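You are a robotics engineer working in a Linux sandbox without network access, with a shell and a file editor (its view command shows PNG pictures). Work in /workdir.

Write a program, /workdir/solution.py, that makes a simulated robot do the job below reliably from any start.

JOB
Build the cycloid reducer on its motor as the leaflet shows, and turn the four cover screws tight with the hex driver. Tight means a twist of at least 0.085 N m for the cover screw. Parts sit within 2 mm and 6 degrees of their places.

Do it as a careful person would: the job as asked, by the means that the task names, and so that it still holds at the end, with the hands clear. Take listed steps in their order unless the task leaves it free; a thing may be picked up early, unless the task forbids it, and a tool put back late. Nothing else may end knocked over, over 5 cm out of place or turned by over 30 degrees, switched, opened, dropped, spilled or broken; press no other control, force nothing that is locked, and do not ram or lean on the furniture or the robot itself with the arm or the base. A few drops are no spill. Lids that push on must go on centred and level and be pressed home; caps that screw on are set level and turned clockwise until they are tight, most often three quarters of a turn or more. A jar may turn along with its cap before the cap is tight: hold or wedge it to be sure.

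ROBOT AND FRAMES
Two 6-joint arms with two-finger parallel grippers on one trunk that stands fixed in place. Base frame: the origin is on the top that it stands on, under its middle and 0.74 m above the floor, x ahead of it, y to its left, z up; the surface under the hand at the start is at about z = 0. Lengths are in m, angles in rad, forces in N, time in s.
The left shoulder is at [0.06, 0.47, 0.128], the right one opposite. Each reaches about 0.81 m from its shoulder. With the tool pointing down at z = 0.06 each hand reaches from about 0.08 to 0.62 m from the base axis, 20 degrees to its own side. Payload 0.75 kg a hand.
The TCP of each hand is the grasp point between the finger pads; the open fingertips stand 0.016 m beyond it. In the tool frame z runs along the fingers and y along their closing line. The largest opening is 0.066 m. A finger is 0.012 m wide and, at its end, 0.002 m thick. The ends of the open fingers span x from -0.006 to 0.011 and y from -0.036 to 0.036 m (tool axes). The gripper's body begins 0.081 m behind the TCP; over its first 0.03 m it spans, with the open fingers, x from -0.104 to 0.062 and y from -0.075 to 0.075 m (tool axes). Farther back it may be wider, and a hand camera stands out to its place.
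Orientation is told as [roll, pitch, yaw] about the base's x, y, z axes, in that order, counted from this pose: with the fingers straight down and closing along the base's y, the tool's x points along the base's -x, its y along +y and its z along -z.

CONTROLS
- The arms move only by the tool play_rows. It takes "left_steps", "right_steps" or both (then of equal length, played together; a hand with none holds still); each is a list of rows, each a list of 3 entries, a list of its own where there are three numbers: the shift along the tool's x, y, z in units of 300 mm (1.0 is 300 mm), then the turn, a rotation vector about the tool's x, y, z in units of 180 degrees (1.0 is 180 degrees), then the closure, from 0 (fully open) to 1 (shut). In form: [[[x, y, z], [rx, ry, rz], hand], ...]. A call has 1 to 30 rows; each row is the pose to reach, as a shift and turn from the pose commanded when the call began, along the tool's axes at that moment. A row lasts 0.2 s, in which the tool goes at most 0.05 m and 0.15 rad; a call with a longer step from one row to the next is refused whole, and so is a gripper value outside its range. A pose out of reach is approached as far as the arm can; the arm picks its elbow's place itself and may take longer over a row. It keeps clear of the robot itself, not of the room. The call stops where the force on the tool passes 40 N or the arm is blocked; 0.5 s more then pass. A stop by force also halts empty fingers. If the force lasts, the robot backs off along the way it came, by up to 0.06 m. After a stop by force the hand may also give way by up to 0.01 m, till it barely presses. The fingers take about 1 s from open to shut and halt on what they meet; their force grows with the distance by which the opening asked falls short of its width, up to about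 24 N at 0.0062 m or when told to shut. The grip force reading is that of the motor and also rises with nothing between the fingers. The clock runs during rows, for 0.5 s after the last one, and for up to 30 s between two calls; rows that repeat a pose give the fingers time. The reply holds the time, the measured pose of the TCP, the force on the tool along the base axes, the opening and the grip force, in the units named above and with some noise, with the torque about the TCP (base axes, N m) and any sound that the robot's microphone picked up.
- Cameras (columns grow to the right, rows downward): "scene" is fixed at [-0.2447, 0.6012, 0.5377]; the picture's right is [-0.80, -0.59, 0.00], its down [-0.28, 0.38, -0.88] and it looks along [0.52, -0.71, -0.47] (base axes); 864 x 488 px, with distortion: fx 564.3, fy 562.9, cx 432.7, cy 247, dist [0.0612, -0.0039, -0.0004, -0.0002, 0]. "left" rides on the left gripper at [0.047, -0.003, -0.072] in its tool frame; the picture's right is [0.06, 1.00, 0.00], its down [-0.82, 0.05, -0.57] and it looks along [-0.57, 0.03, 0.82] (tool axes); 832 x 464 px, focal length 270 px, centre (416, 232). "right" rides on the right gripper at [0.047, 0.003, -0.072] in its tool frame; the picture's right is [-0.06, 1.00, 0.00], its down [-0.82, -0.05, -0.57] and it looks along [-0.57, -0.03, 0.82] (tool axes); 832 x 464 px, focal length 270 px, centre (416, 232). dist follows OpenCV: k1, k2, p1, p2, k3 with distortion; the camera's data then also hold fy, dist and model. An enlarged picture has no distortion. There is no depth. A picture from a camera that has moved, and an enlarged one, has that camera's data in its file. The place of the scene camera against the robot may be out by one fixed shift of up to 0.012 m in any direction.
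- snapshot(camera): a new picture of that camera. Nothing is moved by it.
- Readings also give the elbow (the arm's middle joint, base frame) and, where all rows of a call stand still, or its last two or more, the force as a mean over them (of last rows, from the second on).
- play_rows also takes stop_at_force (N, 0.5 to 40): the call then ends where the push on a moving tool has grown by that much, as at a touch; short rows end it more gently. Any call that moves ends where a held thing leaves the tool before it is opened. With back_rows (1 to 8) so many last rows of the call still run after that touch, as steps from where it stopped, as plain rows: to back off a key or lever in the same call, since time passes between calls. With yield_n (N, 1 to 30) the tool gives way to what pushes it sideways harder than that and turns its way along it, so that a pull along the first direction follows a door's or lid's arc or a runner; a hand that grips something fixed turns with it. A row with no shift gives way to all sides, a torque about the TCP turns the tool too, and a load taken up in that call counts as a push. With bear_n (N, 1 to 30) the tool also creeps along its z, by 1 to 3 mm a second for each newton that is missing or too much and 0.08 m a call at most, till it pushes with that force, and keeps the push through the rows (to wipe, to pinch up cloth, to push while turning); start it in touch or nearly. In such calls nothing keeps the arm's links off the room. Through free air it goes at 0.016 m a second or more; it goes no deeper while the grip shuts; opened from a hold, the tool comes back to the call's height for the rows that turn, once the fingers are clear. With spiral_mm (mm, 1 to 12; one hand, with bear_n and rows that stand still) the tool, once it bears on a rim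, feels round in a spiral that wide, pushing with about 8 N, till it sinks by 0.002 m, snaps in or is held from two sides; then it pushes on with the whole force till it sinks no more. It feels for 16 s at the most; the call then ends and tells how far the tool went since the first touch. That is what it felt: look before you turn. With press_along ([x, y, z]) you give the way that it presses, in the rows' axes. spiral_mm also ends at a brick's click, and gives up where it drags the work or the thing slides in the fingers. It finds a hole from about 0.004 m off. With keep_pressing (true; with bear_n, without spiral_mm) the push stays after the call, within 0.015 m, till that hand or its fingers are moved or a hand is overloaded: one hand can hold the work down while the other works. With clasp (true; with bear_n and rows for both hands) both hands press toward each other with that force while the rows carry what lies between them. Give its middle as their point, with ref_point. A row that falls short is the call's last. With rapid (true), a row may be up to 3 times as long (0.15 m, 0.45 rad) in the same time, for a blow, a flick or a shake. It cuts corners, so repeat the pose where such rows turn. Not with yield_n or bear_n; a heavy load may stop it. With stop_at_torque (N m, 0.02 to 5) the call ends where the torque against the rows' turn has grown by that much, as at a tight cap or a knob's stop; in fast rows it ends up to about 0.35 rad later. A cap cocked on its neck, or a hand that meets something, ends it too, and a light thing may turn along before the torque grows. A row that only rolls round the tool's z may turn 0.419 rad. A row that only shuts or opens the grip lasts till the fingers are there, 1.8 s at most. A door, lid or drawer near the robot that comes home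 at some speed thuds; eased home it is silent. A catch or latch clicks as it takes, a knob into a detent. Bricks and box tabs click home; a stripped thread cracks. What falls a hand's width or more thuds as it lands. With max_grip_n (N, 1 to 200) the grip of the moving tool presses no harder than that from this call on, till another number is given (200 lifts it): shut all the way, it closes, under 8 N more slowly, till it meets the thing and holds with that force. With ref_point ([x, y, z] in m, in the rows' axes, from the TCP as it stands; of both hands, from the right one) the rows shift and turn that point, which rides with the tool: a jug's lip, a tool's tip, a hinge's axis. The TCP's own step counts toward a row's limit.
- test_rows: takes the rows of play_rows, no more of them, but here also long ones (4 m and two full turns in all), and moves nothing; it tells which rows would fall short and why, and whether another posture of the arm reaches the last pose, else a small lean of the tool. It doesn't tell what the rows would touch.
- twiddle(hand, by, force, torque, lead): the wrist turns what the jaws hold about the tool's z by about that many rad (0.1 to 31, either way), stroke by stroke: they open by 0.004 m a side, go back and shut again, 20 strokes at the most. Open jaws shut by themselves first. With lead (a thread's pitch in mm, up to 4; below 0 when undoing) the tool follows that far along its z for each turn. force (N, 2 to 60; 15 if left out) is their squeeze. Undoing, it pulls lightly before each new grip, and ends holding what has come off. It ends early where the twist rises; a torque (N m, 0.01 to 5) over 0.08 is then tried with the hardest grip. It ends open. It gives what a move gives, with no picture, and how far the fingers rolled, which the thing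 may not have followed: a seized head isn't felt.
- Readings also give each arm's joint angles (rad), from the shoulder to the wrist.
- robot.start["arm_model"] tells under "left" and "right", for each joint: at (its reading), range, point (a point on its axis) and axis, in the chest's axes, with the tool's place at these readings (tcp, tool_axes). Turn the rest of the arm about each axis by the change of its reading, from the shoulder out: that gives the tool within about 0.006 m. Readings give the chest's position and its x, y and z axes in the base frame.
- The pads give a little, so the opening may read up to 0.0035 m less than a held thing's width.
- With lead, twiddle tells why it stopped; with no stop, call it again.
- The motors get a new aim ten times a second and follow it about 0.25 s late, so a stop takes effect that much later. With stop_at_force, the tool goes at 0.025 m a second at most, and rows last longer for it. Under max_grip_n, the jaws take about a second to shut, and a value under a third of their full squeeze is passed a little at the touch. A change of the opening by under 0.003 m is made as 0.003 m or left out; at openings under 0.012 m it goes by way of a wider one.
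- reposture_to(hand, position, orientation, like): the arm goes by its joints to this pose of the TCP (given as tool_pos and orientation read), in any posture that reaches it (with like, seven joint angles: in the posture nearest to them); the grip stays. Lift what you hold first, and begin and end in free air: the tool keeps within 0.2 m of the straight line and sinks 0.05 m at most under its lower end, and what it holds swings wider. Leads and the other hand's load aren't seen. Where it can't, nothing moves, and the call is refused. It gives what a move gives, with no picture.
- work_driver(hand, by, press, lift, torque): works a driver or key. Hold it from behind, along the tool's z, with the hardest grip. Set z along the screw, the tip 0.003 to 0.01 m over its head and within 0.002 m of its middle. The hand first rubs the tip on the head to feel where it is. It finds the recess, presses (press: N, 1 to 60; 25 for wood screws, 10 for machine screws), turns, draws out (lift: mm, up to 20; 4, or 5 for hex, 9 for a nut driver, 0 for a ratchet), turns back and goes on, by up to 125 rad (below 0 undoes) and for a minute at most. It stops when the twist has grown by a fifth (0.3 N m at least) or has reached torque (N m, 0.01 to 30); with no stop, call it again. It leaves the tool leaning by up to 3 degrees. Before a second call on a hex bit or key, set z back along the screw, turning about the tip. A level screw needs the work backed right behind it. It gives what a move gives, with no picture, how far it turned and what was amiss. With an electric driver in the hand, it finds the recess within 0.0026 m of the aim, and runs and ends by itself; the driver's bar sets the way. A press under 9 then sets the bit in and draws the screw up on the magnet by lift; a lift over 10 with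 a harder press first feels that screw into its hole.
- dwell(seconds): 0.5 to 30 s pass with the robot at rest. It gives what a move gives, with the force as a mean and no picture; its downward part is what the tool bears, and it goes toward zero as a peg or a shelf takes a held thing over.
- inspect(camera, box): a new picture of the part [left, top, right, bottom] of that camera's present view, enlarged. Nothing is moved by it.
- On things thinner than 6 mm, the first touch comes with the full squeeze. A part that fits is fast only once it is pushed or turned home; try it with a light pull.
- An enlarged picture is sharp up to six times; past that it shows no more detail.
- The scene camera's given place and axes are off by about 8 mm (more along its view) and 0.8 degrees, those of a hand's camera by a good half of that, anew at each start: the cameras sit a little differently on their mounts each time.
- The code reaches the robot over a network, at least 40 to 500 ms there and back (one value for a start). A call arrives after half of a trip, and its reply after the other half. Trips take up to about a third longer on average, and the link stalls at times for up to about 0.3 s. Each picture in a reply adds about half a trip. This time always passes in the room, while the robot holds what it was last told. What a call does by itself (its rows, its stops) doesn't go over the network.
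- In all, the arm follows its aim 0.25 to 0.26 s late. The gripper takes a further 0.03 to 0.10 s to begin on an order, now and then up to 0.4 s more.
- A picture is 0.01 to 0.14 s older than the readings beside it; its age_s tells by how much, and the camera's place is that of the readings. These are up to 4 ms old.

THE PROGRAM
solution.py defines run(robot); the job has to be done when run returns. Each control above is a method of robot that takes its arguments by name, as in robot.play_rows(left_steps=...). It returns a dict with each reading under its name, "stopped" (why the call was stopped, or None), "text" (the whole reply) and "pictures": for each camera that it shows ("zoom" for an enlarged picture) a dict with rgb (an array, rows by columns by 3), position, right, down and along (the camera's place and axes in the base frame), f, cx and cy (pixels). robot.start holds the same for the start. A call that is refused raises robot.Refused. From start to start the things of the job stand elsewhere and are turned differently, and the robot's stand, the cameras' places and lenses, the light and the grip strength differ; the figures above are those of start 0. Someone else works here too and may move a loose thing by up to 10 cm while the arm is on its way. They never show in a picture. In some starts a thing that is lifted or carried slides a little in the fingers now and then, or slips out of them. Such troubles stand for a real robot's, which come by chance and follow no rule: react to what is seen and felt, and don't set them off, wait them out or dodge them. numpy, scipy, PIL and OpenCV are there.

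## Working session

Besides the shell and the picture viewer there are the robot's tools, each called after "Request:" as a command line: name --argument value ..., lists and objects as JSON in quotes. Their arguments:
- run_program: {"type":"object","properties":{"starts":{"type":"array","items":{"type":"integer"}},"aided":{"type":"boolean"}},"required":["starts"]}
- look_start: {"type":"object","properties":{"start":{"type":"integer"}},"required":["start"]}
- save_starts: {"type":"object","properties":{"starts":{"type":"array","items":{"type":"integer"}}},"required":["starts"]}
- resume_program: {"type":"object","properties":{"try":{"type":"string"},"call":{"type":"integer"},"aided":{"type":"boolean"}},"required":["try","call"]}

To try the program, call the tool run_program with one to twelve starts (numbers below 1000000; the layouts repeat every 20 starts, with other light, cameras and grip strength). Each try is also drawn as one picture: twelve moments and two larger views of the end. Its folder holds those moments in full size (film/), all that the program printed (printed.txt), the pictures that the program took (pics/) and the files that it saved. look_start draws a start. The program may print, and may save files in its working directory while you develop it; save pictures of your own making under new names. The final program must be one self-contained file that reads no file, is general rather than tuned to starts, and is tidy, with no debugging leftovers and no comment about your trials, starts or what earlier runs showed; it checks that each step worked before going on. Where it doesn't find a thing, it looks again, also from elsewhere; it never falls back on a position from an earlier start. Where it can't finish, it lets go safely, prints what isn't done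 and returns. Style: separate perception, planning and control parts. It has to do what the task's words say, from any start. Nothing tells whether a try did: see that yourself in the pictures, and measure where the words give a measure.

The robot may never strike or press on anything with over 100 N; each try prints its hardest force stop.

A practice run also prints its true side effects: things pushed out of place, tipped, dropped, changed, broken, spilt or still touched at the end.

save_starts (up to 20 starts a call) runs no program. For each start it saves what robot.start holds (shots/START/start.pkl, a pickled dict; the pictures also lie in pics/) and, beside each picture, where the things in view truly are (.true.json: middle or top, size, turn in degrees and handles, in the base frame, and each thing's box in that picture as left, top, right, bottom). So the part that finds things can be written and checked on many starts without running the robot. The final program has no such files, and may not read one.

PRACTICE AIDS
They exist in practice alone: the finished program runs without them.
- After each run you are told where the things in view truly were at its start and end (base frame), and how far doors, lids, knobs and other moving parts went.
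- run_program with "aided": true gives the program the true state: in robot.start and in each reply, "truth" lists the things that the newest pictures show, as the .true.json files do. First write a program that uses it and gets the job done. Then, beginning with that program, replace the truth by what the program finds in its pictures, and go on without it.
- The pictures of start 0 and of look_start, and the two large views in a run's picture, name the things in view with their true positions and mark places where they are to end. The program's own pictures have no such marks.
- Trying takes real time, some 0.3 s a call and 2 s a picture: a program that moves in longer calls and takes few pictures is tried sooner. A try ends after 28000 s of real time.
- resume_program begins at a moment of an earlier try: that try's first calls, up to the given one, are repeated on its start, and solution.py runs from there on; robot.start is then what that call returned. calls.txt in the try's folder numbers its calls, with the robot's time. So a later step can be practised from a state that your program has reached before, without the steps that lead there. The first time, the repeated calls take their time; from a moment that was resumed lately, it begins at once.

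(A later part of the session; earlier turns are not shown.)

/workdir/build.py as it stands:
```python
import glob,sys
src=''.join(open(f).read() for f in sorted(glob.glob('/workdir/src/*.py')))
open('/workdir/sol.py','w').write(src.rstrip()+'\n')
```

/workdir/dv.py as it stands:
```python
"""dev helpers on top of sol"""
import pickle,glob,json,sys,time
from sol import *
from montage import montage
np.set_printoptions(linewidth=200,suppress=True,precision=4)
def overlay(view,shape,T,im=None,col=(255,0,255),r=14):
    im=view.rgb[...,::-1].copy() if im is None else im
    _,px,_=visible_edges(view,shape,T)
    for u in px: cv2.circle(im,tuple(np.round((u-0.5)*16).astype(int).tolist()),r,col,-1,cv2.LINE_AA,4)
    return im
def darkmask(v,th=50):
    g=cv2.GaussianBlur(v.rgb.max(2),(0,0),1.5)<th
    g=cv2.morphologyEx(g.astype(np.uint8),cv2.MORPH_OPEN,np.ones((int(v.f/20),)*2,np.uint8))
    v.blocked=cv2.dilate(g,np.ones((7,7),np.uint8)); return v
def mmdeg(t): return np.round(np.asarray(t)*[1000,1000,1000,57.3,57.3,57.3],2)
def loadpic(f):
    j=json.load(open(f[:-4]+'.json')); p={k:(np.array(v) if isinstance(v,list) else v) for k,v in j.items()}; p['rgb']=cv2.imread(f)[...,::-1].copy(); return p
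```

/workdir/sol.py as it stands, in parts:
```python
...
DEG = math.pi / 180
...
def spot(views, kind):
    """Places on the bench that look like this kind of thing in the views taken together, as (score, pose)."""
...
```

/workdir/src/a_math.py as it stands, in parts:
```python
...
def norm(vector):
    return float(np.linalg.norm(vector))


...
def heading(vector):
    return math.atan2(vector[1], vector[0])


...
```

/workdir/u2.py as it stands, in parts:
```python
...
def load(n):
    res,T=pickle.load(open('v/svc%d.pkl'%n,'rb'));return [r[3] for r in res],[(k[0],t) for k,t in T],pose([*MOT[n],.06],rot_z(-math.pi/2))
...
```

```bash
cd /workdir && cat src/d_chain.py src/d_chain2.py src/e1_plan.py src/e2_scene.py
```

```text
# ======================================================================================
# Planning: the arm's chain of joints
# ======================================================================================


class Chain:
    """Base, shoulder, elbow, forearm roll, wrist pitch and spin, signed as they are read."""

    UPPER, FORE, HAND, BEND = 0.30585, 0.30, 0.1997, 0.196
    LOW = np.array([-3.054, -1.815, 0.035, -3.054, -1.833, -3.054])
    HIGH = np.array([3.054, 1.222, 3.107, 3.054, 2.199, 3.054])
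    GIVE = np.array([0, 10.9, 10.5, 40.6, 14.9, 0]) * 1e-3
    FRICTION = np.array([2.4, 3.3, 6.7, 3.1, 3.4, 2.7]) * 1e-3
    LOAD_FRICTION = np.array([0, 0.56, 0.07, 0.2, 0.2, 0])

    def __init__(self, side):
        self.outward = 1 if side == "left" else -1
        self.shoulder = np.array([0.06, 0.47 * self.outward, 0.128])
        self.signs = np.array([-self.outward, 1, 1, -self.outward, 1, -self.outward])
        self.offsets, self.tip = np.zeros(6), np.zeros(6)

    def frames(self, angles):
        """The hand's pose, and a point on each joint's axis with the direction of that axis."""
        q = np.asarray(angles) * self.signs
        base = rot_z(q[0])
        fore = base @ rot_y(q[1] + q[2])
        rolled = fore @ rot_z(q[3])
        hand = rolled @ rot_y(q[4]) @ rot_z(q[5])
        elbow = self.shoulder + self.UPPER * (base @ rot_y(q[1] + self.BEND))[:, 2]
        wrist = elbow + self.FORE * fore[:, 2]
        points = np.array([self.shoulder, self.shoulder, elbow, wrist, wrist, wrist])
        axes = np.array([UP, base[:, 1], base[:, 1], fore[:, 2], rolled[:, 1], hand[:, 2]]) * self.signs[:, None]
        return pose(wrist + self.HAND * hand[:, 2], hand), points, axes

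    def hand(self, angles):
        return self.frames(angles)[0]

    def command(self, angles, senses=0.0, press=0.0, point=(0, 0, 0)):
        """The pose to command so that the soft joints come to these angles, moving in these senses (-1 to 1),
        while this point of the hand presses straight down with a force (N)."""
        hand, points, axes = self.frames(angles)
        levers = hand[:3, 3] - points + 1.89 * (points[3] - points) - press / 2.3 * (apply(hand, point) - points)
        levers[:2] += 1.82 * (points[2] - points[:2])
        sag = self.GIVE * np.cross(axes, levers)[:, 2]
        return self.hand(angles + sag + senses * (self.FRICTION + self.LOAD_FRICTION * np.abs(sag)))

    def angles(self, hand):
        """The joint angles for a pose of the hand, elbow up; None beyond the arm's length."""
        wrist = hand[:3, 3] - self.HAND * hand[:3, 2] - self.shoulder
        bend = (wrist @ wrist - self.UPPER ** 2 - self.FORE ** 2) / (2 * self.UPPER * self.FORE)
        if abs(bend) >= 1:
            return None
        bend, base = math.acos(bend), heading(wrist)
        lean = math.atan2(math.hypot(*wrist[:2]), wrist[2])
        lean -= math.atan2(self.FORE * math.sin(bend), self.UPPER + self.FORE * math.cos(bend))
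        rest = (rot_z(base) @ rot_y(lean + bend)).T @ hand[:3, :3]
        return self.signs * [base, lean - self.BEND, bend + self.BEND, math.atan2(rest[1, 2], rest[0, 2]),
                             math.acos(min(1.0, rest[2, 2])), math.atan2(rest[2, 1], -rest[2, 0])]

    def true_hand(self, angles):
        """Where the fingers really are at these readings."""
        return self.hand(angles + self.offsets) @ twist_pose(self.tip)

    def reach(self, hand):
        """The readings at which the fingers really have this pose; None where they can't."""
        angles = self.angles(hand @ inverse(twist_pose(self.tip)))
        return None if angles is None else angles - self.offsets


class Calibration:
    """Finds both arms' joint offsets, and the motor's place, from the views that they had of it."""

    ARM_SPREAD = np.r_[1.5, 1.5, 2.0, 3.0, 3.0, 4.0] * DEG, np.r_[[0.7 * MM] * 3, [0.25 * DEG] * 3]
    VIEW_SPREAD = np.r_[[0.25 * MM] * 3, [0.1 * DEG] * 3]

    def __init__(self, chains):
        self.chains, self.sightings, self.motor = chains, [], None

    def add(self, chain, angles, fit):
        """Takes in a fit of the motor that was made with the arm at these angles."""
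        if self.motor is None:
            self.motor = pose([*fit.pose[:2, 3], PLATE_HEIGHT], rot_z(heading(fit.pose[:3, 0])))
        spread = np.linalg.inv(fit.information + np.eye(6)) + np.diag(self.VIEW_SPREAD ** 2)
        self.sightings.append((chain, angles, inverse(chain.true_hand(angles)) @ fit.pose, np.linalg.inv(spread)))
        for width in (1e4, 100, 30, 12):
            self.refine(width)

    def refine(self, width):
        stiffness = np.r_[np.tile(np.concatenate(self.ARM_SPREAD) ** -2.0, 2), 1, 1, 1]
        values = np.concatenate([np.r_[chain.offsets, chain.tip] for chain in self.chains] + [np.zeros(3)])
        matrix, pull = np.diag(stiffness), stiffness * values
        turn = self.motor[:3, :3]
        for chain, angles, in_hand, information in self.sightings:
            hand, points, axes = chain.frames(angles + chain.offsets)
            seen = chain.true_hand(angles) @ in_hand
            miss = pose_twist(inverse(self.motor) @ seen)
            points, axes = np.vstack([points, [hand[:3, 3]] * 3]), np.vstack([axes, hand[:3, :3].T])
            turns = np.hstack([np.cross(axes, seen[:3, 3] - points) @ turn, axes @ turn])
            shifts = np.hstack([hand[:3, :3].T @ turn, np.zeros((3, 3))])
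            rows, first = np.zeros((27, 6)), 12 * self.chains.index(chain)
            rows[first:first + 12] = np.vstack([turns[:6], shifts, turns[6:]])
            rows[24:] = -np.eye(6)[[0, 1, 5]]
            weighted = rows @ information / (1 + miss @ information @ miss / width)
            matrix += weighted @ rows.T
            pull += weighted @ miss
        values -= np.linalg.solve(matrix, pull)
        for index, chain in enumerate(self.chains):
            chain.offsets, chain.tip = values[12 * index:12 * index + 12].reshape(2, 6)
        self.motor = self.motor @ pose([*values[24:26], 0], rot_z(values[26]))


# ======================================================================================
# Planning: keeping clear of things
# ======================================================================================


@functools.lru_cache(64)
def hand_spheres(opening):
    """Spheres (x, y, z, radius; hand frame) that fill the gripper at this opening."""
    spheres = []
    for z in (17, 13, 8, 2, -5, -13, -22, -32, -43, -55, -68):
        back, front, inner, outer = (np.interp(-z, (-17, 8, 50, 81), edge) for edge in (
            (-1.5, -10.5, -25, -25), (8.6, 13.4, 22, 25), (0, 2.5, 5, 5), (1.8, 12.9, 32, 30)))
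        spheres += [(x, side * (opening / 2 / MM + y), z, 0 if z > -10 else 3)
                    for x in np.linspace(back, front, 3) for y in (inner, outer) for side in (-1, 1)]
    spheres += [(x, y, -98, 22) for x in (-4, 24) for y in (-60, -30, 0, 30, 60)]
    spheres += [(47, 0, -92, 17), (-80, 0, -125, 35), (-42, 0, -112, 22), (0, 0, -140, 38), (0, 0, -200, 45)]
    return np.array(spheres) * MM


class Obstacles:
    """The bench top and a set of slabs."""

    def __init__(self, slabs):
        self.middles = np.array([middle for middle, _, _ in slabs])
        self.halves = np.array([half for _, half, _ in slabs])
        self.radii = np.array([radius for _, _, radius in slabs])

    def distances(self, points, chosen=slice(None)):
        """From each chosen slab (rows) to each point (columns)."""
        middles = self.middles[chosen]
        beyond = np.abs((points - middles[:, None, :3, 3]) @ middles[:, :3, :3]) - self.halves[chosen, None]
        x, y, up = np.moveaxis(beyond, 2, 0)
        out = np.hypot(np.maximum(x, 0), np.maximum(y, 0)) + np.minimum(np.maximum(x, y), 0) - self.radii[chosen, None]
        return np.hypot(np.maximum(out, 0), np.maximum(up, 0)) + np.minimum(np.maximum(out, up), 0)

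    def gaps(self, points, radii=0.0, bench=True):
        """How much room each of these spheres has, counted up to 0.05 m."""
        middle = points.mean(0)
        near = self.distances(middle[None])[:, 0] < (np.linalg.norm(points - middle, axis=1) + radii).max() + 0.05
        room = self.distances(points, near).min(0, initial=1.0)
        return np.minimum((np.minimum(room, points[:, 2]) if bench else room) - radii, 0.05)

    def hides(self, point, eye):
        return self.distances(point + np.linspace(0, 1, 60)[:, None] ** 2 * (eye - point)).min() < 0

    def support(self, place):
        """The top of the low block that lies under this place, or else the bench."""
        tops = self.middles[:, 2, 3] + self.halves[:, 2]
        under = [top for k, top in enumerate(tops) if top < 0.07 and self.halves[k, 0] > 0
                 and self.distances(np.array([[*place[:2], top - MM]]), [k])[0, 0] < 0]
        return np.array([*place[:2], max(under, default=0.0)])

    def hand_gaps(self, hand, opening):
        spheres = hand_spheres(round(opening, 3))
        return self.gaps(apply(hand, spheres[:, :3]), spheres[:, 3])

    def arm_gap(self, chain, angles, opening, load=None):
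        """The least room of the arm, its hand and the points (hand frame) of what that holds."""
        hand, joints, _ = chain.frames(angles + chain.offsets)
        forearm = joints[2] + np.linspace(0, 0.85, 6)[:, None] * (joints[3] - joints[2])
        gap = min(self.hand_gaps(hand, opening).min(), self.gaps(forearm, 0.04).min())
        return gap if load is None else min(gap, self.gaps(apply(hand, load)).min())


def strain(chain, angles):
    """0 for an easy posture, growing toward the joints' ends and the singular postures; inf beyond."""
    if angles is None:
        return math.inf
    room = np.r_[angles - chain.LOW, chain.HIGH - angles, angles[2] - chain.BEND - 0.1, angles[4] - 0.15]
    return math.inf if room.min() < 0.08 else float(np.sum(np.maximum(1 - room / 0.5, 0) ** 2))


def row_steps(chain, start, goal, shift=0.04, turn=0.12):
    """The joint angles on the straight way from start to goal, at most this shift and turn apart."""
    hands = [chain.hand(start + share * (goal - start)) for share in np.linspace(0, 1, 7)]
    steps = [difference(a, b) for a, b in zip(hands, hands[1:])]
    count = max(1, math.ceil(6 * max(max(norm(step[:3]) / shift, norm(step[3:]) / turn) for step in steps)))
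    return [start + (k + 1) / count * (goal - start) for k in range(count)]


def raised(chain, angles, lift):
    """The posture with the hand lifted, and drawn in toward the shoulder as far as that takes."""
    hand = shifted(chain.hand(angles), lift * UP)
    inward = unit((chain.shoulder - hand[:3, 3]) * (1, 1, 0))
    for pull in np.arange(0, 0.2, 0.01):
        higher = chain.angles(shifted(hand, pull * inward))
        if strain(chain, higher) < math.inf and np.abs(higher - angles).max() < 1.5:
            return higher
    return angles


def plan_route(obstacles, chain, start, goal, opening, load=None):
    """Corners (joint angles) of a clear way from start to goal, or None."""
    ends = [(chain.hand(end)[:3, 3], obstacles.arm_gap(chain, end, opening, load)) for end in (start, goal)]

    @functools.cache
    def shortfall(a, b):
        worst = 0.0
        for angles in row_steps(chain, np.array(a), np.array(b), 0.012, 0.07):
            place = chain.hand(angles)[:3, 3]
            wanted = min([0.022] + [0.8 * gap - 0.001 + 0.25 * norm(place - end) for end, gap in ends])
            worst = max(worst, wanted - obstacles.arm_gap(chain, angles, opening, load))
            if worst > 0.015:
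                break
        return worst

    def length(corners):
        return sum(norm((np.array(b) - a) * (3, 3, 2, 0.7, 1, 0.5)) for a, b in zip(corners, corners[1:]))

    lifts = (0, 0.03, 0.07, 0.12, 0.18)
    firsts, lasts = ({tuple(raised(chain, end, lift) if lift else end) for lift in lifts} for end in (start, goal))
    middles = [[]] + [[tuple(np.r_[base, -0.35, 1.6, 0, 1.6, (start[5] + goal[5]) / 2])]
                      for base in (start[0], goal[0], (start[0] + goal[0]) / 2, 0.5)]
    routes = sorted(([tuple(start), first, *middle, last, tuple(goal)]
                     for first in firsts for last in lasts for middle in middles), key=length)
    for allowed in (0.0, 0.007, 0.014):
        for corners in routes:
            legs = [(a, b) for a, b in zip(corners, corners[1:]) if a != b]
            if all(shortfall(a, b) <= allowed for a, b in legs):
                return [np.array(b) for _, b in legs]
    return None


# ======================================================================================
# Planning: what stands where
# ======================================================================================

MOTOR_SLABS = ([slab(-60, -49, 2, (84, 64)), slab(-49, 0, 8, (55, 55)), slab(0, 16, 5), slab(0, 27, 3)]
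               + [slab(0, 21, 3, at=at) for at in PINS] + [slab(0, 29, 9, at=at) for at in POSTS])
RACK_SLABS = [slab(0, 16, 0, (80, 12)), slab(0, 4, 0, (91, 12))]
STAND_SLABS = [slab(0, 45, 0, (18, 18)), slab(0, 4, 0, (31, 18))]
LEAFLET_SLABS = [(pose([0.094, 0, 0.121], rot_y(28.5 * DEG)), np.array([0.025, 0.218, 0.154]), 0.0),
                 slab(0, 120, 0, (60, 218), (135, 0))]
UNKNOWN_SLABS = [slab(0, 170, 0, (400, 600), (400, 0))]
ROBOT_SLABS = ([slab(0, 44, 50), slab(0, 102, 36), (pose([-0.093, 0, 0.4], rot_y(-0.3)), np.array([0, 0, 0.33]), 0.02)]
               + [slab(0, high, radius, at=(60, y)) for high, radius in ((24, 110), (104, 86), (155, 54)) for y in (-470, 470)])


def placed(slabs, placement):
    return [(placement @ middle, half, radius) for middle, half, radius in slabs]


class Thing:
    def __init__(self, kind, placement, seated=False):
        self.kind, self.pose, self.seated = kind, placement, seated

    @property
    def middle(self):
        return apply(self.pose, self.kind.middle)


class Scene:
    """The fixtures, by name, and the loose and the fitted things."""

    SLABS = {"motor": MOTOR_SLABS, "rack": RACK_SLABS, "stand": STAND_SLABS, "leaflet": LEAFLET_SLABS,
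             "unknown": UNKNOWN_SLABS}

    def __init__(self):
        self.fixtures, self.things = {"unknown": pose()}, []

    def loose(self, kind):
        return [thing for thing in self.things if thing.kind is kind and not thing.seated]

    def obstacles(self, without=None, things=True):
        slabs = list(ROBOT_SLABS)
        for name, placement in self.fixtures.items():
            slabs += placed(self.SLABS[name], placement)
        for thing in self.things if things else ():
            if thing is not without:
                slabs += placed(thing.kind.slabs, thing.pose)
        return Obstacles(slabs)

    def find_fixtures(self, views, names):
        """Takes these fixtures, and the driver in its stand, from views of the bench; True if all were seen."""
        found = {name: spot(views, name) for name in [*names, "driver"]}
        if not all(found.values()):
            return False
        self.fixtures.pop("unknown", None)
        self.fixtures.update({name: found[name][0][1] for name in names})
        place = found["driver"][0][1][:3, 3]
        self.fixtures["stand"] = pose(place, self.fixtures["rack"][:3, :3])
        self.things = [Thing(DRIVER, pose(place + 0.004 * UP), seated=True)]
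        return True

    def find_parts(self, views):
        """Replaces the loose parts by those that the views of the bench show."""
        self.things = [thing for thing in self.things if thing.seated]
        cover, fixed = self.obstacles(), self.obstacles(things=False)
        for kind in PARTS:
            missing = kind.count - sum(thing.kind is kind for thing in self.things)
            for _, found in spot(views, kind.name) if missing else ():
                point = found[:3, 3] + 0.007 * UP
                eyes = [view.camera[:3, 3] for view in views if view.shows(view.project(point))[0]]
                if missing and not all(cover.hides(point, eye) for eye in eyes):
                    self.things.append(Thing(kind, kind.resting(fixed.support(point), heading(found[:3, 0]), kind.tilts[0])))
                    missing -= 1
```

```bash
cd /workdir && cat src/e3_grasp.py src/f_arm.py; cat u2.py u6.py
```

```text
# ======================================================================================
# Planning: views and grasps
# ======================================================================================

PAD = np.array([3.0, 0, 14.0]) * MM
TIP_CORNERS = np.array([[8.6, 0, 17.0], [-1.25, 0, 16.7]]) * MM
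PLAY = 0.009
HOVER = 0.035
YAWS = np.arange(24) * 15 * DEG

Grasp = collections.namedtuple("Grasp", "hand width cost")
Plan = collections.namedtuple("Plan", "cost arm grasp target", defaults=(math.inf, None, None, None))


def vantage(chain, mount, point, rotation, distance, off_axis=14 * DEG):
    """The joint angles at which the camera sees the point from this distance, clear of the fingers."""
    sight = mount[:3, 3] + distance * np.array([-math.sin(off_axis), 0, math.cos(off_axis)])
    return chain.reach(pose(point - rotation @ sight, rotation))


def tips_below_pad(rotation):
    return ((PAD - TIP_CORNERS) @ rotation.T)[:, 2].max()


def upright_grasp(kind, yaw, pitch):
    """The hand in the frame of a standing part."""
    rotation = hand_rotation(yaw, pitch)
    return pose((kind.floor + tips_below_pad(rotation)) * UP - rotation @ PAD, rotation)


def grasps(kind, placement, rough):
    """The ways to take a part that rests in this pose.  Rough ones do for moving it but not for fitting it."""
    axis = placement[:3, 2]
    if axis[2] > 0.9:
        return [Grasp(upright_grasp(kind, yaw, pitch), kind.width, 0.8 * abs(pitch))
                for pitch in np.array([0, -12, 12, -24, 24, -36, 36, -46]) * DEG for yaw in YAWS]
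    floor = apply(placement, kind.points)[:, 2].min()
    ways = [(180, -40, 0.0), (180, -32, 0.4), (180, -46, 0.3), (0, 32, 1.2)]
    if rough:
        ways += [(yaw, pitch, 0.5 * abs(pitch) * DEG + (0.7 if yaw % 180 else 0))
                 for yaw in (0, 180, 90, 270) for pitch in (0, -15, 15, -30, 30, -42)]
    found = []
    for yaw, pitch, cost in ways:
        rotation = hand_rotation(heading(axis) + yaw * DEG, pitch * DEG)
        centre = apply(placement, kind.middle if yaw % 180 else kind.hold * UP)
        pad = np.array([*centre[:2], max(centre[2], floor + 0.3 * MM + tips_below_pad(rotation))])
        pad -= (pad[2] - centre[2]) * math.tan(pitch * DEG) * level(heading(axis) + yaw * DEG)
        width = kind.height if yaw % 180 else kind.width
        found.append(Grasp(inverse(placement) @ pose(pad - rotation @ PAD, rotation), width, cost))
    return sorted(found, key=lambda grasp: grasp.cost)


def approach_cost(obstacles, chain, hand, opening, rise):
    """How awkward it is to come straight down to this pose from rise above it; inf where it can't be done."""
    cost, postures = 0.0, []
    for lift in (rise, 0, rise / 2):
        postures.append(chain.reach(shifted(hand, lift * UP)))
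        cost = max(cost, strain(chain, postures[-1]))
        if cost == math.inf or np.abs(postures[0] - postures[-1]).max() > 0.8:
            return math.inf
    depth = -hand_spheres(round(opening, 3))[:, 2]
    wanted, spare = np.interp(depth, (-0.017, 0.0, 0.08), (0.001, 0.003, 0.007)), math.inf
    for lift in (0.0012, 0.012, rise):
        spare = min(spare, (obstacles.hand_gaps(shifted(hand, lift * UP), opening) / wanted).min())
        if spare < 0.3:
            return math.inf
    if obstacles.arm_gap(chain, postures[0], opening) < 0.001:
        return math.inf
    return cost + 1.5 * max(0.0, 1.5 - spare) ** 2 + 0.1 * abs(postures[1][3])


class Planner:
    """Chooses arm, grasp and target for moving one thing.  setbacks are (arm, hand pose) that went wrong."""

    def __init__(self, scene, arms, thing, setbacks):
        self.scene, self.arms, self.thing, self.kind, self.setbacks = scene, arms, thing, thing.kind, setbacks
        self.obstacles, self.known = scene.obstacles(thing), {}

    def cost(self, arm, hand, width, rise):
        key = arm.side, width, rise, (hand.round(4) + 0.0).tobytes()
            self.known[key] = approach_cost(self.obstacles, arm.chain, hand, width + PLAY, rise)
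            if self.known[key] < math.inf:
                self.known[key] += setback_cost(self.setbacks, arm, hand)

    def best_target(self, arm, grasp, targets, rise, start, bound=math.inf):
        """targets are (extra cost, pose), the cheapest first; start is the posture that the arm comes from."""
        best = Plan(bound)
        for extra, target in targets:
            if extra >= best.cost:
                break
            cost = extra + self.cost(arm, target @ grasp.hand, grasp.width, rise)
            if cost < best.cost:
                cost += 0.05 * norm(arm.chain.reach(target @ grasp.hand) - start)
                best = min(best, Plan(cost, arm, grasp, target), key=lambda plan: plan.cost)
        return best

    def transfer(self, placement, targets, rise, rough=False, bound=math.inf):
        """The cheapest way from this pose to one of the targets in one grasp; no arm if none is under the bound."""
        best = Plan(bound)
        for grasp in grasps(self.kind, placement, rough):
            if grasp.cost + targets[0][0] >= best.cost:
                break
            for arm in self.arms:
                hand = placement @ grasp.hand
                cost = grasp.cost + self.cost(arm, hand, grasp.width, HOVER)
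                if cost < best.cost:
                    plan = self.best_target(arm, grasp, targets, rise, arm.chain.reach(hand), best.cost - cost)
                    best = plan._replace(cost=plan.cost + cost) if plan.arm else best
        return best

    def free_places(self):
        """Places on the bench with room all round, the roomiest first."""
        grid = np.array([(x, y, 0) for x in np.arange(0.1, 0.5, 0.01) for y in np.arange(-0.4, 0.41, 0.01)])
        room = np.minimum(*(self.obstacles.distances(grid + (0, 0, z)).min(0) + z / 2 for z in (0.002, 0.05)))
        merit = np.minimum(room - self.kind.size, 0.06) - 0.05 * np.linalg.norm(grid - (0.25, 0, 0), axis=1)
        places = []
        while len(places) < 14 and merit.max() > 0.004:
            places.append(grid[merit.argmax()])
            merit[np.linalg.norm(grid - places[-1], axis=1) < 0.07] = -1
        return places

    def resting_poses(self, tilt):
        """Poses at this tilt on the free places; the present turn about the thing's own axis is kept."""
        own = Rotation.from_matrix(self.thing.pose[:3, :3]).as_euler("ZYZ")[2] if tilt else 0.0
        return [self.kind.resting(place, yaw, tilt) @ pose(rotation=rot_z(own))
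                for place in self.free_places() for yaw in YAWS[::2]]

    def relay(self, targets, rise, bound):
        """The cheapest way to a place on the bench from where the thing can go on to one of the targets."""
        tilt = min(self.kind.tilts, key=lambda tilt: abs(math.cos(tilt) - self.thing.pose[2, 2]))
        stops = [(self.transfer(stop, targets, rise, bound=bound).cost, stop) for stop in self.resting_poses(tilt)]
        stops = sorted((stop for stop in stops if stop[0] < bound), key=lambda stop: stop[0])
        return self.transfer(self.thing.pose, stops, HOVER, True, bound) if stops else Plan()

    def plan(self, seat, rise):
        """A plan, and whether it ends at the seat."""
        targets = [(0.0, seat @ turn) for turn in self.kind.turns()]
        direct = self.transfer(self.thing.pose, targets, rise)
        relay = self.relay(targets, rise, min(direct.cost, 12) - 1) if direct.cost > 1.8 else Plan()
        return (relay, False) if relay.arm else (direct, True)


def setback_cost(setbacks, arm, hand):
    return sum(2.5 * math.exp(-norm(difference(hand, other) / np.repeat((0.06, 0.6), 3)) ** 2)
               for culprit, other in setbacks if culprit is arm)


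# ======================================================================================
# Control: one arm with its hand and camera
# ======================================================================================

FULL_OPENING = 0.066


class Trouble(Exception):
    """A step did not go as planned."""


class Arm:
    """Moves one arm.  Poses are those of the real fingers; aim is the pose last commanded, as it is read."""

    def __init__(self, robot, side):
        self.robot, self.side, self.chain = robot, side, Chain(side)
        self.note(robot.start)
        self.closure, self.trim = 0.0, np.zeros(6)
        self.lose_aim()
        self.lens = View(robot.start["pictures"][side])
        self.mount = inverse(self.reading) @ self.lens.camera

    def note(self, reply):
        self.reply = reply
        turn = Rotation.from_euler("xyz", reply[self.side + "_orientation"]).as_matrix() @ FINGERS_DOWN
        self.reading = pose(reply[self.side + "_tool_pos"], turn)
        self.opening = reply[self.side + "_grip_width"]
        angles = self.chain.angles(self.reading)
        self.angles = np.delete(reply[self.side + "_joint angles"], 2) if angles is None else angles
        return reply

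    def lose_aim(self):
        self.aim, self.sought, self.sure = self.chain.command(self.angles), self.angles, False

    @property
    def hand(self):
        return self.chain.true_hand(self.angles)

    def play(self, aims, **options):
        """Commands these poses, in rows short enough; False where the robot stopped on the way."""
        rows = []
        for last, aim in zip([self.aim] + aims, aims):
            step = difference(aim, last)
            count = math.ceil(max(norm(step[:3]) / 0.048, norm(step[3:]) / 0.145, 1))
            rows += [between(last, aim, (k + 1) / count) for k in range(count)]
        while rows:
            twists = []
            while rows and len(twists) < 30 and (not twists or norm(twists[-1][3:]) < 2.6):
                last = rows.pop(0)
                twists.append(pose_twist(inverse(self.aim) @ last))
            steps = [[(twist[:3] / 0.3).tolist(), (twist[3:] / math.pi).tolist(), self.closure] for twist in twists]
            reply = self.note(self.robot.play_rows(**{self.side + "_steps": steps}, **options))
            self.aim = last
            if reply["stopped"] or "out of reach" in reply["text"]:
                self.lose_aim()
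                return False
        return True

    def move(self, postures, press=0.0, point=(0, 0, 0), **options):
        """Goes through these joint angles row by row, making up for the joints' sag and friction."""
        aims = [self.chain.command(angles, np.clip((angles - earlier) / 0.002, -1, 1), force, point)
                for angles, earlier, force in zip(postures, [self.sought] * 3 + postures, press * np.ones(len(postures)))]
        self.sought = postures[-1]
        return self.play([pose(aim[:3, 3] + self.trim[:3], rot(self.trim[3:]) @ aim[:3, :3]) for aim in aims], **options)

    def jump(self, angles):
        """Goes by the joints, through free air, which also makes the commanded pose known."""
        aim = self.chain.command(angles)
        turn = Rotation.from_matrix(aim[:3, :3] @ FINGERS_DOWN).as_euler("xyz")
        self.note(self.robot.reposture_to(hand=self.side, position=aim[:3, 3].tolist(), orientation=turn.tolist(),
                                          like=np.insert(angles, 2, 0).tolist()))
        self.aim, self.sought, self.sure = aim, angles, True

    def travel(self, obstacles, goal, load=None):
        """Goes to these joint angles round the obstacles."""
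        if not self.sure:
            self.jump(self.angles)
        corners = plan_route(obstacles, self.chain, self.angles, goal, self.opening, load)
        if corners is None:
            raise Trouble("no clear way for the %s arm" % self.side)
        postures = [self.angles]
        for corner in corners:
            postures += row_steps(self.chain, postures[-1], corner) + [corner]
        self.trim = np.zeros(6)
        return self.move(postures)

    def glide(self, hand, step=0.03, turn=0.1, **options):
        """Goes straight to a pose, by at most this shift and turn a row."""
        start = self.chain.true_hand(self.sought)
        way = difference(hand, start)
        count = math.ceil(max(norm(way[:3]) / step, norm(way[3:]) / turn, 1) - 1e-6)
        return self.move([self.chain.reach(between(start, hand, (k + 1) / count)) for k in range(count)], **options)

    def settle(self, hand, tolerance=0.5 * MM, point=(0, 0, 0), tries=6):
        """Corrects the pose in free air till this point of the hand is within tolerance of its place."""
        for attempt in range(tries):
            self.sought = self.angles
            self.glide(hand, 0.01)
            miss = apply(hand, point) - apply(self.hand, point)
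            print('    settle',np.round(miss*1000,2))
            if norm(miss * (1, 1, 0.4)) < tolerance:
                break
            self.trim += 0.3 * difference(hand, self.hand)
        self.sought = self.angles

    def grip(self, opening, **options):
        self.closure = float(np.clip(1 - opening / FULL_OPENING, 0, 1))
        self.play([self.aim], **options)

    def picture(self, box):
        view = View(self.robot.inspect(camera=self.side, box=[float(edge) for edge in box])["pictures"]["zoom"])
        view.camera = self.hand @ self.mount
        block_fingers(view, self.hand, self.opening)
        return view

    def look(self, point, radius):
        """An enlarged picture of what lies within radius of this point."""
        local = apply(inverse(self.hand @ self.mount), point)
        size = np.array([self.lens.width, self.lens.height])
        half = size / 2 / np.clip(size[1] / 2 * local[2] ** 2 / norm(local) / radius / self.lens.f, 1, 6)
        middle = np.clip(self.lens.pixels(local), half, size - half)
        return self.picture([*(middle - half), *(middle + half)])

    def find_mount(self):
        """Finds the camera's seat on the hand from where it sees the open fingertips."""
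        view = self.picture([187, 20, 645, 275.4])
        view.blocked[:] = 0
        way = unit(self.hand[:3, 3] - view.camera[:3, 3])
        guesses = [shifted(self.hand, depth * MM * way) for depth in (0, -4, 4, -8, 8, -12, 12)]
        fit = locate([view], finger_shape(self.opening), guesses, 0.02, [0.006] * 3 + [0.009] * 3, 0.7 * MM, 4)
        if fit.share > 0.8:
            self.mount = inverse(fit.pose) @ view.camera
        return fit.share > 0.8


from dv import *
MOT={0:(.32,-.08),10:(.32,-.08),14:(.32,-.08),1:(.27,.07),3:(.32,.02),7:(.32,.02),11:(.32,.02),13:(.32,.02),4:(.32,-.03),6:(.32,-.03),18:(.32,-.03),19:(.32,-.03),5:(.37,-.03),9:(.37,-.03),12:(.37,-.03),2:(.37,-.03),8:(.27,-.03),15:(.27,-.03),16:(.37,.07),17:(.27,.02)}
def load(n):
    res,T=pickle.load(open('v/svc%d.pkl'%n,'rb'));return [r[3] for r in res],[(k[0],t) for k,t in T],pose([*MOT[n],.06],rot_z(-math.pi/2))
if __name__=='__main__':
  for n in range(20):
    V,T,M=load(n);t0=time.time();o=[]
    for k in('motor','leaflet','rack','driver'):
        o.append(k[:4]+' '+' '.join('%.2f(%.3f,%.3f,%.0f)'%(s,*p[:2,3],heading(p[:3,0])/DEG) for s,p in spot(V,k)[:2]))
    print(n,MOT[n],*o,[(t['centre'][:2],t['yaw']) for k,t in T if k=='leaflet'],'%.1fs'%(time.time()-t0))
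from u2 import *
class FA:
    def __init__(s,side): s.side=side;s.chain=Chain(side)
def scene(n):
    import os
    f='v/scene%d.pkl'%n
    if os.path.exists(f):
        fx,th,M=pickle.load(open(f,'rb'));S=Scene();S.fixtures=fx;K={k.name:k for k in PARTS+[DRIVER]};S.things=[Thing(K[k],p,s) for k,p,s in th];return S,M
    V,T,M=load(n);S=Scene();S.find_fixtures(V,['rack','leaflet']);S.fixtures['motor']=M;S.find_parts(V);e=[]
    for k in PARTS:
        tr=[t for kk,t in T if kk==k.name]
        if len(S.loose(k))!=k.count: print(n,'MISSING',k.name)
        for t in S.loose(k):
            u=min(tr,key=lambda u:norm(t.middle-u['centre']));e.append(norm(t.middle-u['centre']))
            if k is SCREW and abs(wrap(heading(t.pose[:3,2])/DEG-u['yaw']+90,360))>20: print('screw yaw',heading(t.pose[:3,2])/DEG,u['yaw']-90)
            if k in(CAM,DISC,FLANGE): t.pose=pose(t.pose[:3,3],rot_z((u['yaw']+(0 if k is CAM else 30))*DEG))
    print(n,'max err %.1f'%(max(e)*1000),np.round(S.fixtures['rack'][:2,3]-M[:2,3],4))
    pickle.dump((S.fixtures,[(t.kind.name,t.pose,t.seated) for t in S.things],M),open(f,'wb'));return S,M
def seats(M):
    return [(ROLLER,M@pose([*p*MM,0]),.021) for p in PINS]+[(CAM,M@pose([.003,0,0]),.027),(DISC,M@pose([.003,0,0],rot_z(30*DEG)),.021),(FLANGE,M@pose([0,0,.0005],rot_z(30*DEG)),.021),(BEARING,M@pose([0,0,.045]),.006),(COVER,M@pose([0,0,.026]),.025)]+[(SCREW,M@pose([*p*MM,.025]),.008) for p in POSTS]
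if __name__=='__main__':
  arms=[FA('left'),FA('right')]
  for n in map(int,sys.argv[1:]):
    S,M=scene(n);o=[];t0=time.time()
    for k,seat,entry in seats(M):
        t=min(S.loose(k),key=lambda t:norm(t.middle-seat[:3,3]));s=''
        for leg in range(3):
            p,final=Planner(S,arms,t,[]).plan(seat,entry+.018)
            if not p.arm: s+='FAIL(%.2f,%.2f)'%tuple(t.middle[:2]);break
            s+='%s%.1f%s'%(p.arm.side[0],p.cost,'' if final else '>' if p.grasp.width==k.width else '>>');t.pose=p.target
            if final: break
        t.pose=seat if k is not BEARING else shifted(seat,-.023*UP);t.seated=True;o.append(s if k is ROLLER else k.name[:2]+':'+s)
    print(n,*o,'%.0fs'%(time.time()-t0),flush=True)
```

```bash
cd /workdir && cat dv.py; cat > u7.py <<'E'
from u2 import *
for n in (1,3):
    V,T,M=load(n)
    for s,p in spot(V,'screw'):
        u=min([t for k,t in T if k=='screw'],key=lambda u:norm(p[:2,3]-u['centre'][:2]))
        print(n,round(s,2),p[:2,3].round(3),round(heading(p[:3,0])/DEG),u['centre'],u['yaw'],u.get('tilt'),u['size'])
E
python3 build.py; python3 u7.py | cut -c1-200; cat ex.py | head -150
```

```text
"""dev helpers on top of sol"""
import pickle,glob,json,sys,time
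from sol import *
from montage import montage
np.set_printoptions(linewidth=200,suppress=True,precision=4)
def overlay(view,shape,T,im=None,col=(255,0,255),r=14):
    im=view.rgb[...,::-1].copy() if im is None else im
    _,px,_=visible_edges(view,shape,T)
    for u in px: cv2.circle(im,tuple(np.round((u-0.5)*16).astype(int).tolist()),r,col,-1,cv2.LINE_AA,4)
    return im
def darkmask(v,th=50):
    g=cv2.GaussianBlur(v.rgb.max(2),(0,0),1.5)<th
    g=cv2.morphologyEx(g.astype(np.uint8),cv2.MORPH_OPEN,np.ones((int(v.f/20),)*2,np.uint8))
    v.blocked=cv2.dilate(g,np.ones((7,7),np.uint8)); return v
def mmdeg(t): return np.round(np.asarray(t)*[1000,1000,1000,57.3,57.3,57.3],2)
def loadpic(f):
    j=json.load(open(f[:-4]+'.json')); p={k:(np.array(v) if isinstance(v,list) else v) for k,v in j.items()}; p['rgb']=cv2.imread(f)[...,::-1].copy(); return p
1 0.95 [ 0.196 -0.076] 105 [0.196, -0.077, 0.004] -14.0 81 [0.01, 0.01, 0.022]
1 0.95 [ 0.093 -0.041] -45 [0.093, -0.04, 0.004] -166.0 81 [0.01, 0.01, 0.022]
1 0.94 [0.378 0.036] -120 [0.378, 0.037, 0.004] 63.0 81 [0.01, 0.01, 0.022]
1 0.83 [ 0.171 -0.219] 45 [0.171, -0.219, 0.004] -72.0 81 [0.01, 0.01, 0.022]
3 0.85 [ 0.131 -0.2  ] -105 [0.131, -0.201, 0.004] 19.0 81 [0.01, 0.01, 0.022]
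3 0.83 [0.073 0.054] 45 [0.073, 0.055, 0.004] 160.0 81 [0.01, 0.01, 0.022]
3 0.82 [ 0.126 -0.282] 45 [0.125, -0.284, 0.004] -138.0 81 [0.01, 0.01, 0.022]
3 0.68 [ 0.195 -0.118] 0 [0.196, -0.119, 0.008] 100.0 80 [0.01, 0.01, 0.022]
"""dev experiment helpers on top of production Arm"""
import sys,os,pickle,time
from sol import *
from s3 import NAMES
np.set_printoptions(linewidth=200,suppress=True,precision=2)
def mmdeg(t): return np.round(np.asarray(t)*[1000,1000,1000,57.3,57.3,57.3],2)
def ok(A,H,m=0.06):
    q=A.chain.reach(H)
    return q is not None and (q>A.chain.LOW+m).all() and (q<A.chain.HIGH-m).all() and q[4]>0.25 and q[2]>0.4
def vant(point,R,dist,ang=14*DEG):
    return pose(np.array(point)-R@(np.array([.047,0,-.072])+dist*np.array([-math.sin(ang),0,math.cos(ang)])),R)
def go(A,H): A.jump(A.chain.reach(H))
def line(A,H,step=.045,hold=0,sag=None,**kw):
    T=A.chain.hand(A.chain.reach(H)+(A.SAG if sag is None else sag));d=difference(T,A.aim);n=max(1,math.ceil(max(norm(d[:3])/step,norm(d[3:])/.135)))
    return A.play([between(A.aim,T,(k+1)/n) for k in range(n)]+[T]*hold,**kw)
def grip(A,w,hold=1,**kw):
    A.closure=float(np.clip(1-w/FULL_OPENING,0,1));return A.play([A.aim]*hold,**kw)
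def dwell(A,t): return A.note(A.robot.dwell(seconds=t))
def park(A): go(A,pose([.3,.44*A.chain.outward,.32],hand_rotation(0)))
def sv(name,v):
    cv2.imwrite(name+'.png',v.rgb[...,::-1]);v._blurred={};pickle.dump(v,open(name+'.pkl','wb'))
def truth(r): 
    o={}
    for t in r['truth']: o.setdefault(NAMES[t['name']],[]).append(t)
    return o
def setup(robot,key,M0=None):
    if 'left' not in robot.start.get('pictures',{}) or 'right' not in robot.start['pictures']:
        a,b=robot.snapshot(camera='left'),robot.snapshot(camera='right');c=robot.dwell(seconds=.5);c['pictures']={**a['pictures'],**b['pictures']};robot.start=c
    L,R=Arm(robot,'left'),Arm(robot,'right');f='/workdir/v/cal%s.pkl'%key
    if os.path.exists(f):
        d,M=pickle.load(open(f,'rb'))
        for A,x in zip((L,R),d): A.chain.offsets,A.chain.tip,A.mount=x
        return L,R,M
    park(L);park(R);cal=Calibration([L.chain,R.chain]);M=pose([*M0,PLATE_HEIGHT],rot_z(-math.pi/2))
    for A in(L,R):
        print(A.find_mount());az=heading(M[:3,3]-A.chain.shoulder);k=0
        for yaw,pitch,dist in((0,-.2,.22),(.9,-.1,.2),(-.9,-.1,.2),(0,-.6,.19),(1.6,0,.19),(-1.6,0,.19),(0,.2,.18),(.7,-.5,.2),(-.7,-.5,.2),(0,0,.17),(.5,.3,.2),(-.5,.3,.2)):
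            H=vant(M[:3,3],hand_rotation(az+yaw,pitch),dist)
            if not ok(A,H) or H[0,3]>.4: continue
            go(A,H);dwell(A,.5);v=A.look(M[:3,3],.075)
            fit=locate([v],motor_shape(),[M@pose(rotation=rot_z(a)) for a in (0,-.05,.05,-.1,.1)],0.03 if k<3 else 0.008,[.01,.01,.01,.06,.06,.1],grain=1.5*MM)
            print(A.side,'%.2f'%fit.share,mmdeg(pose_twist(inverse(M)@fit.pose)));k+=1
            if fit.share>.55: cal.add(A.chain,A.angles,fit);M=cal.motor
        park(A)
    pickle.dump(([(A.chain.offsets,A.chain.tip,A.mount) for A in(L,R)],M),open(f,'wb'))
    return L,R,M
def settle(A,H,tol=.4*MM,tries=3,verbose=False):
    q=A.chain.reach(H);rates=np.linalg.solve(A.chain.jacobian(q),[0,0,-1,0,0,0]);sg=np.where(np.abs(rates)>.3,np.sign(rates),1)
    lag=A.SAG+sg*A.FRICTION
    for k in range(tries):
        A.play([A.chain.hand(q+lag-sg*A.SLACK*x) for x in(.5,1,1,1,.6,.3,.12,.04,0)])
        e=difference(H,A.hand)
        if verbose: print('  settle',mmdeg(e))
        if norm(e[:2])<tol and norm(e[3:])<.4*DEG or k==tries-1: break
        lag=lag+(q-A.angles)
    A.lag=lag+(q-A.angles)*0;return lag
def down(A,H,n,hold=0,**kw):
    """straight line in n rows with the present lag"""
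    H0=A.chain.true_hand(A.chain.angles(A.aim)-A.lag)
    return A.play([A.chain.hand(A.chain.reach(between(H0,H,min(1,(k+1)/n)))+A.lag) for k in range(n+hold)],**kw)
def find(A,shape,T,rad,h,yaws=(0,),reach=.008,free=False,name=None):
    v=A.look(T[:3,3]+[0,0,h],rad)
    f=locate([v],shape,[T@pose(rotation=rot_z(a)) for a in yaws],reach,[.005,.005,.003,.1 if free else .003,.1 if free else .003,.1 if len(yaws)>1 else .001],grain=.6*MM if rad<.025 else 1.2*MM)
    if name:
        from dv import overlay
        sv(name,v);cv2.imwrite(name+'_o.png',overlay(v,shape,f.pose))
    return f
def st(A,r=None): return 'w %.1f gf %s F %s T %s %s'%(A.opening*1000,A.reply[A.side+'_gripper_force'],A.reply[A.side+'_force'],A.reply[A.side+'_torque'],A.reply['stopped'])
KINDS={k.name:k for k in(ROLLER,CAM,DISC,FLANGE,BEARING,COVER,SCREW,DRIVER)}
def lying(xy,yaw):
    R=rot_z(yaw)@rot_y(81*DEG);return pose(np.array([*xy,.0042])-R@[0,0,.011],R)
def scene1(M):
    S=Scene();S.fixtures=dict(motor=M,rack=pose([.149,-.156,0],rot_z(math.pi/2)),stand=pose([.2353,-.1572,0],rot_z(math.pi/2)),leaflet=pose([.427,.053,0]))
    for k,x,y,a in[('roller',.106,.341,0),('roller',.3,.196,0),('roller',.121,.119,0),('roller',.175,.146,0),('roller',.389,.178,0),('roller',.285,-.041,0),('roller',.39,.3,0),('cam',.129,.072,150),('disc',.037,.204,-143),('flange',.221,.356,86),('bearing',.353,-.18,0),('cover',.37,-.313,-113)]:
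        S.things.append(Thing(KINDS[k],pose([x+.001,y-.002,0],rot_z(a*DEG))))
    S.things.append(Thing(DRIVER,pose([.2353,-.1572,.004])))
    for x,y,a in((.093,-.04,-166),(.196,-.077,-14),(.171,-.219,-72),(.378,.037,63)): S.things.append(Thing(SCREW,lying((x+.001,y-.002),(a-90)*DEG)))
    return S
def plan(S,arms,t,target,rise):
    O=S.obstacles(t);own=Obstacles(placed(t.kind.slabs[:-1] or [slab(-9,-8,1)],np.eye(4)));best=(math.inf,);k=t.kind;w=k.width+PLAY;ys=np.arange(24)*15*DEG;per=max(1,round(k.period/(15*DEG)))
    for A in arms:
        for p in np.array([0,-12,12,-24,24,-36,36])*DEG:
            if .8*abs(p)>best[0]: continue
            G=[grasp_pose(k,y,p) for y in ys]
            a=np.array([approach_cost(O,A.chain,t.pose@g,w,.04) for g in G])
            if a.min()==math.inf: continue
            b=np.array([approach_cost(O,A.chain,target@g,w,rise) for g in G])
            for i in range(24):
                for j in range(i%per,24,per):
                    dq=0 if a[i]+b[j]==math.inf else .05*norm(A.chain.reach(t.pose@G[i])-A.chain.reach(target@G[j]))
                    c=a[i]+b[j]+.8*abs(p)+dq
                    if c<best[0]: best=(c,A,G[i],ys[j]-ys[i],p)
    return best
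def fitpart(A,k,T,yaws=(0,),reach=.008,spread=(.005,.005,.003,.003,.003,.1),name=None,shape=None):
    v=A.look(apply(T,k.middle),k.size+.006);shape=shape or k.shape;spread=list(spread)
    if not k.period: spread[5]=.001
    f=locate([v],shape,[T@pose(rotation=rot_z(a)) for a in yaws],reach,spread,grain=.6*MM if k.size<.025 else 1.2*MM)
    if name:
        from dv import overlay
        cv2.imwrite(name+'_o.png',overlay(v,shape,f.pose));sv(name,v)
    return f
def observe(S,A,t,R0,tilt=0,name=None,**kw):
    O=S.obstacles();best=(math.inf,None);d=.13+1.2*t.kind.size
    for y in np.arange(24)*15*DEG:
        for p in ((-.75,-.6,-.45,1.1,.95) if tilt else (0,-.2,.2,-.4,.4)):
            R=hand_rotation(y,p);q=vantage(A.chain,A.mount,t.middle,R,d);c=strain(A.chain,q)+.3*norm(rot_vector(R@R0.T))
            if c<best[0] and O.arm_gap(A.chain,q,A.opening)>.015: best=(c,q)
    A.travel(O,best[1]);return fitpart(A,t.kind,t.pose,name=name,**kw)
def transfer(S,arms,t,target,entry,name,rise=None):
    k=t.kind;rise=rise or entry+.03
    c,A,G,turn,p=plan(S,arms,t,target,rise);print(name,A.side,'cost %.2f pitch %.0f'%(c,p/DEG))
    for B in arms:
        if B is not A and abs(B.hand[1,3])<.4: B.travel(S.obstacles(),B.chain.reach(pose([.3,.44*B.chain.outward,.32],hand_rotation(0))))
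    A.grip(FULL_OPENING)
    f=observe(S,A,t,(t.pose@G)[:3,:3],k is FLANGE,name=name+'_a',yaws=np.arange(-2,3)*.1 if k.period else(0,));print('  seen %.2f'%f.share,mmdeg(difference(f.pose,t.pose)));t.pose=f.pose
    H=t.pose@G;A.travel(S.obstacles(),A.chain.reach(shifted(H,.04*UP)))
    f=fitpart(A,k,t.pose,name=name+'_b',reach=.003,spread=(.003,.003,.002,.003,.003,.003 if k is FLANGE else .05),shape=flange_shape(False) if k is FLANGE else None);print('  near %.2f'%f.share,mmdeg(difference(f.pose,t.pose)));t.pose=f.pose
    H=t.pose@G;A.grip(k.width+PLAY);A.settle(shifted(H,(k.height-k.floor+.004)*UP));A.glide(H,.004);print('  at',mmdeg(difference(A.hand,H)))
    A.grip(0);print('  shut',mmdeg(difference(A.hand,H)),st(A));held=inverse(A.hand)@t.pose
    A.glide(shifted(H,.04*UP));target=target@pose(rotation=rot_z(turn))
    def check(n):
        f=fitpart(A,k,A.hand@held,name=n,reach=.003,spread=(.003,.003,.003,.05,.05,.002 if k is FLANGE else .05),shape=flange_shape(False) if k is FLANGE else None);h=inverse(A.hand)@f.pose;print('  held %.2f'%f.share,mmdeg(pose_twist(inverse(held)@h)));return h
    held=check(name+'_c');A.travel(S.obstacles(t),A.chain.reach(shifted(target,rise*UP)@inverse(held)),apply(held,k.points));held=check(None)
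    at=lambda z:shifted(target,z*UP)@inverse(held)
    A.settle(at(entry+.004));z=entry+.004;print('  over',mmdeg(difference(A.hand,at(z))))
    while z>-.005:
        z-=.005;A.glide(at(z),.0025);e=difference(A.hand,at(0));print('   z %.0f'%(z*1000),mmdeg(e),A.reply[A.side+'_force'])
        if e[2]-z>.008: break
    held=check(name+'_d');A.glide(shifted(A.sought,(e[2]-z)*UP));A.grip(k.width+PLAY);A.glide(shifted(A.sought,.04*UP));t.pose=target
    f=fitpart(A,k,target,name=name+'_e',reach=.002,spread=(.001,.001,.005,.02,.02,.05),shape=flange_shape(False) if k is FLANGE else None);print('  end %.2f'%f.share,mmdeg(pose_twist(inverse(M0[0])@f.pose)),mmdeg(difference(f.pose,target)))
    return f.pose
M0=[None]
_play=Arm.play
def play(s,aims,**kw):
    r=_play(s,aims,**kw);x=[l for l in s.reply['text'].split('\n') if not l.startswith(('stops so far','time','left_','right_','chest','left joints','right joints'))]
    if x: print('   TEXT',x,'err',mmdeg(difference(s.reading,s.aim)),s.reading[:3,3]*1000)
    return r
Arm.play=play

def seat1(S,M,n):
    T=S.things
    P=[M@pose([*PINS[k]*MM,0]) for k in range(7)]+[M@pose([.003,0,0]),M@pose([.003,0,0],rot_z(30*DEG)),M@pose([0,0,.0005],rot_z(30*DEG)),M@pose([0,0,.022]),M@pose([0,0,.026])]
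    for t,p in zip(T[:n],P): t.pose=p
def pick(S,arms,t,target,rise,name):
    k=t.kind
    c,A,G,turn,p=plan(S,arms,t,target,rise);print(name,A.side,'cost %.2f pitch %.0f'%(c,p/DEG))
    for B in arms:
        if B is not A and abs(B.hand[1,3])<.4: B.travel(S.obstacles(),B.chain.reach(pose([.3,.44*B.chain.outward,.32],hand_rotation(0))))
    A.grip(FULL_OPENING)
    f=observe(S,A,t,(t.pose@G)[:3,:3],k is FLANGE,name=name+'_a',yaws=np.arange(-2,3)*.1 if k.period else(0,));print('  seen %.2f'%f.share,mmdeg(difference(f.pose,t.pose)));t.pose=f.pose
```

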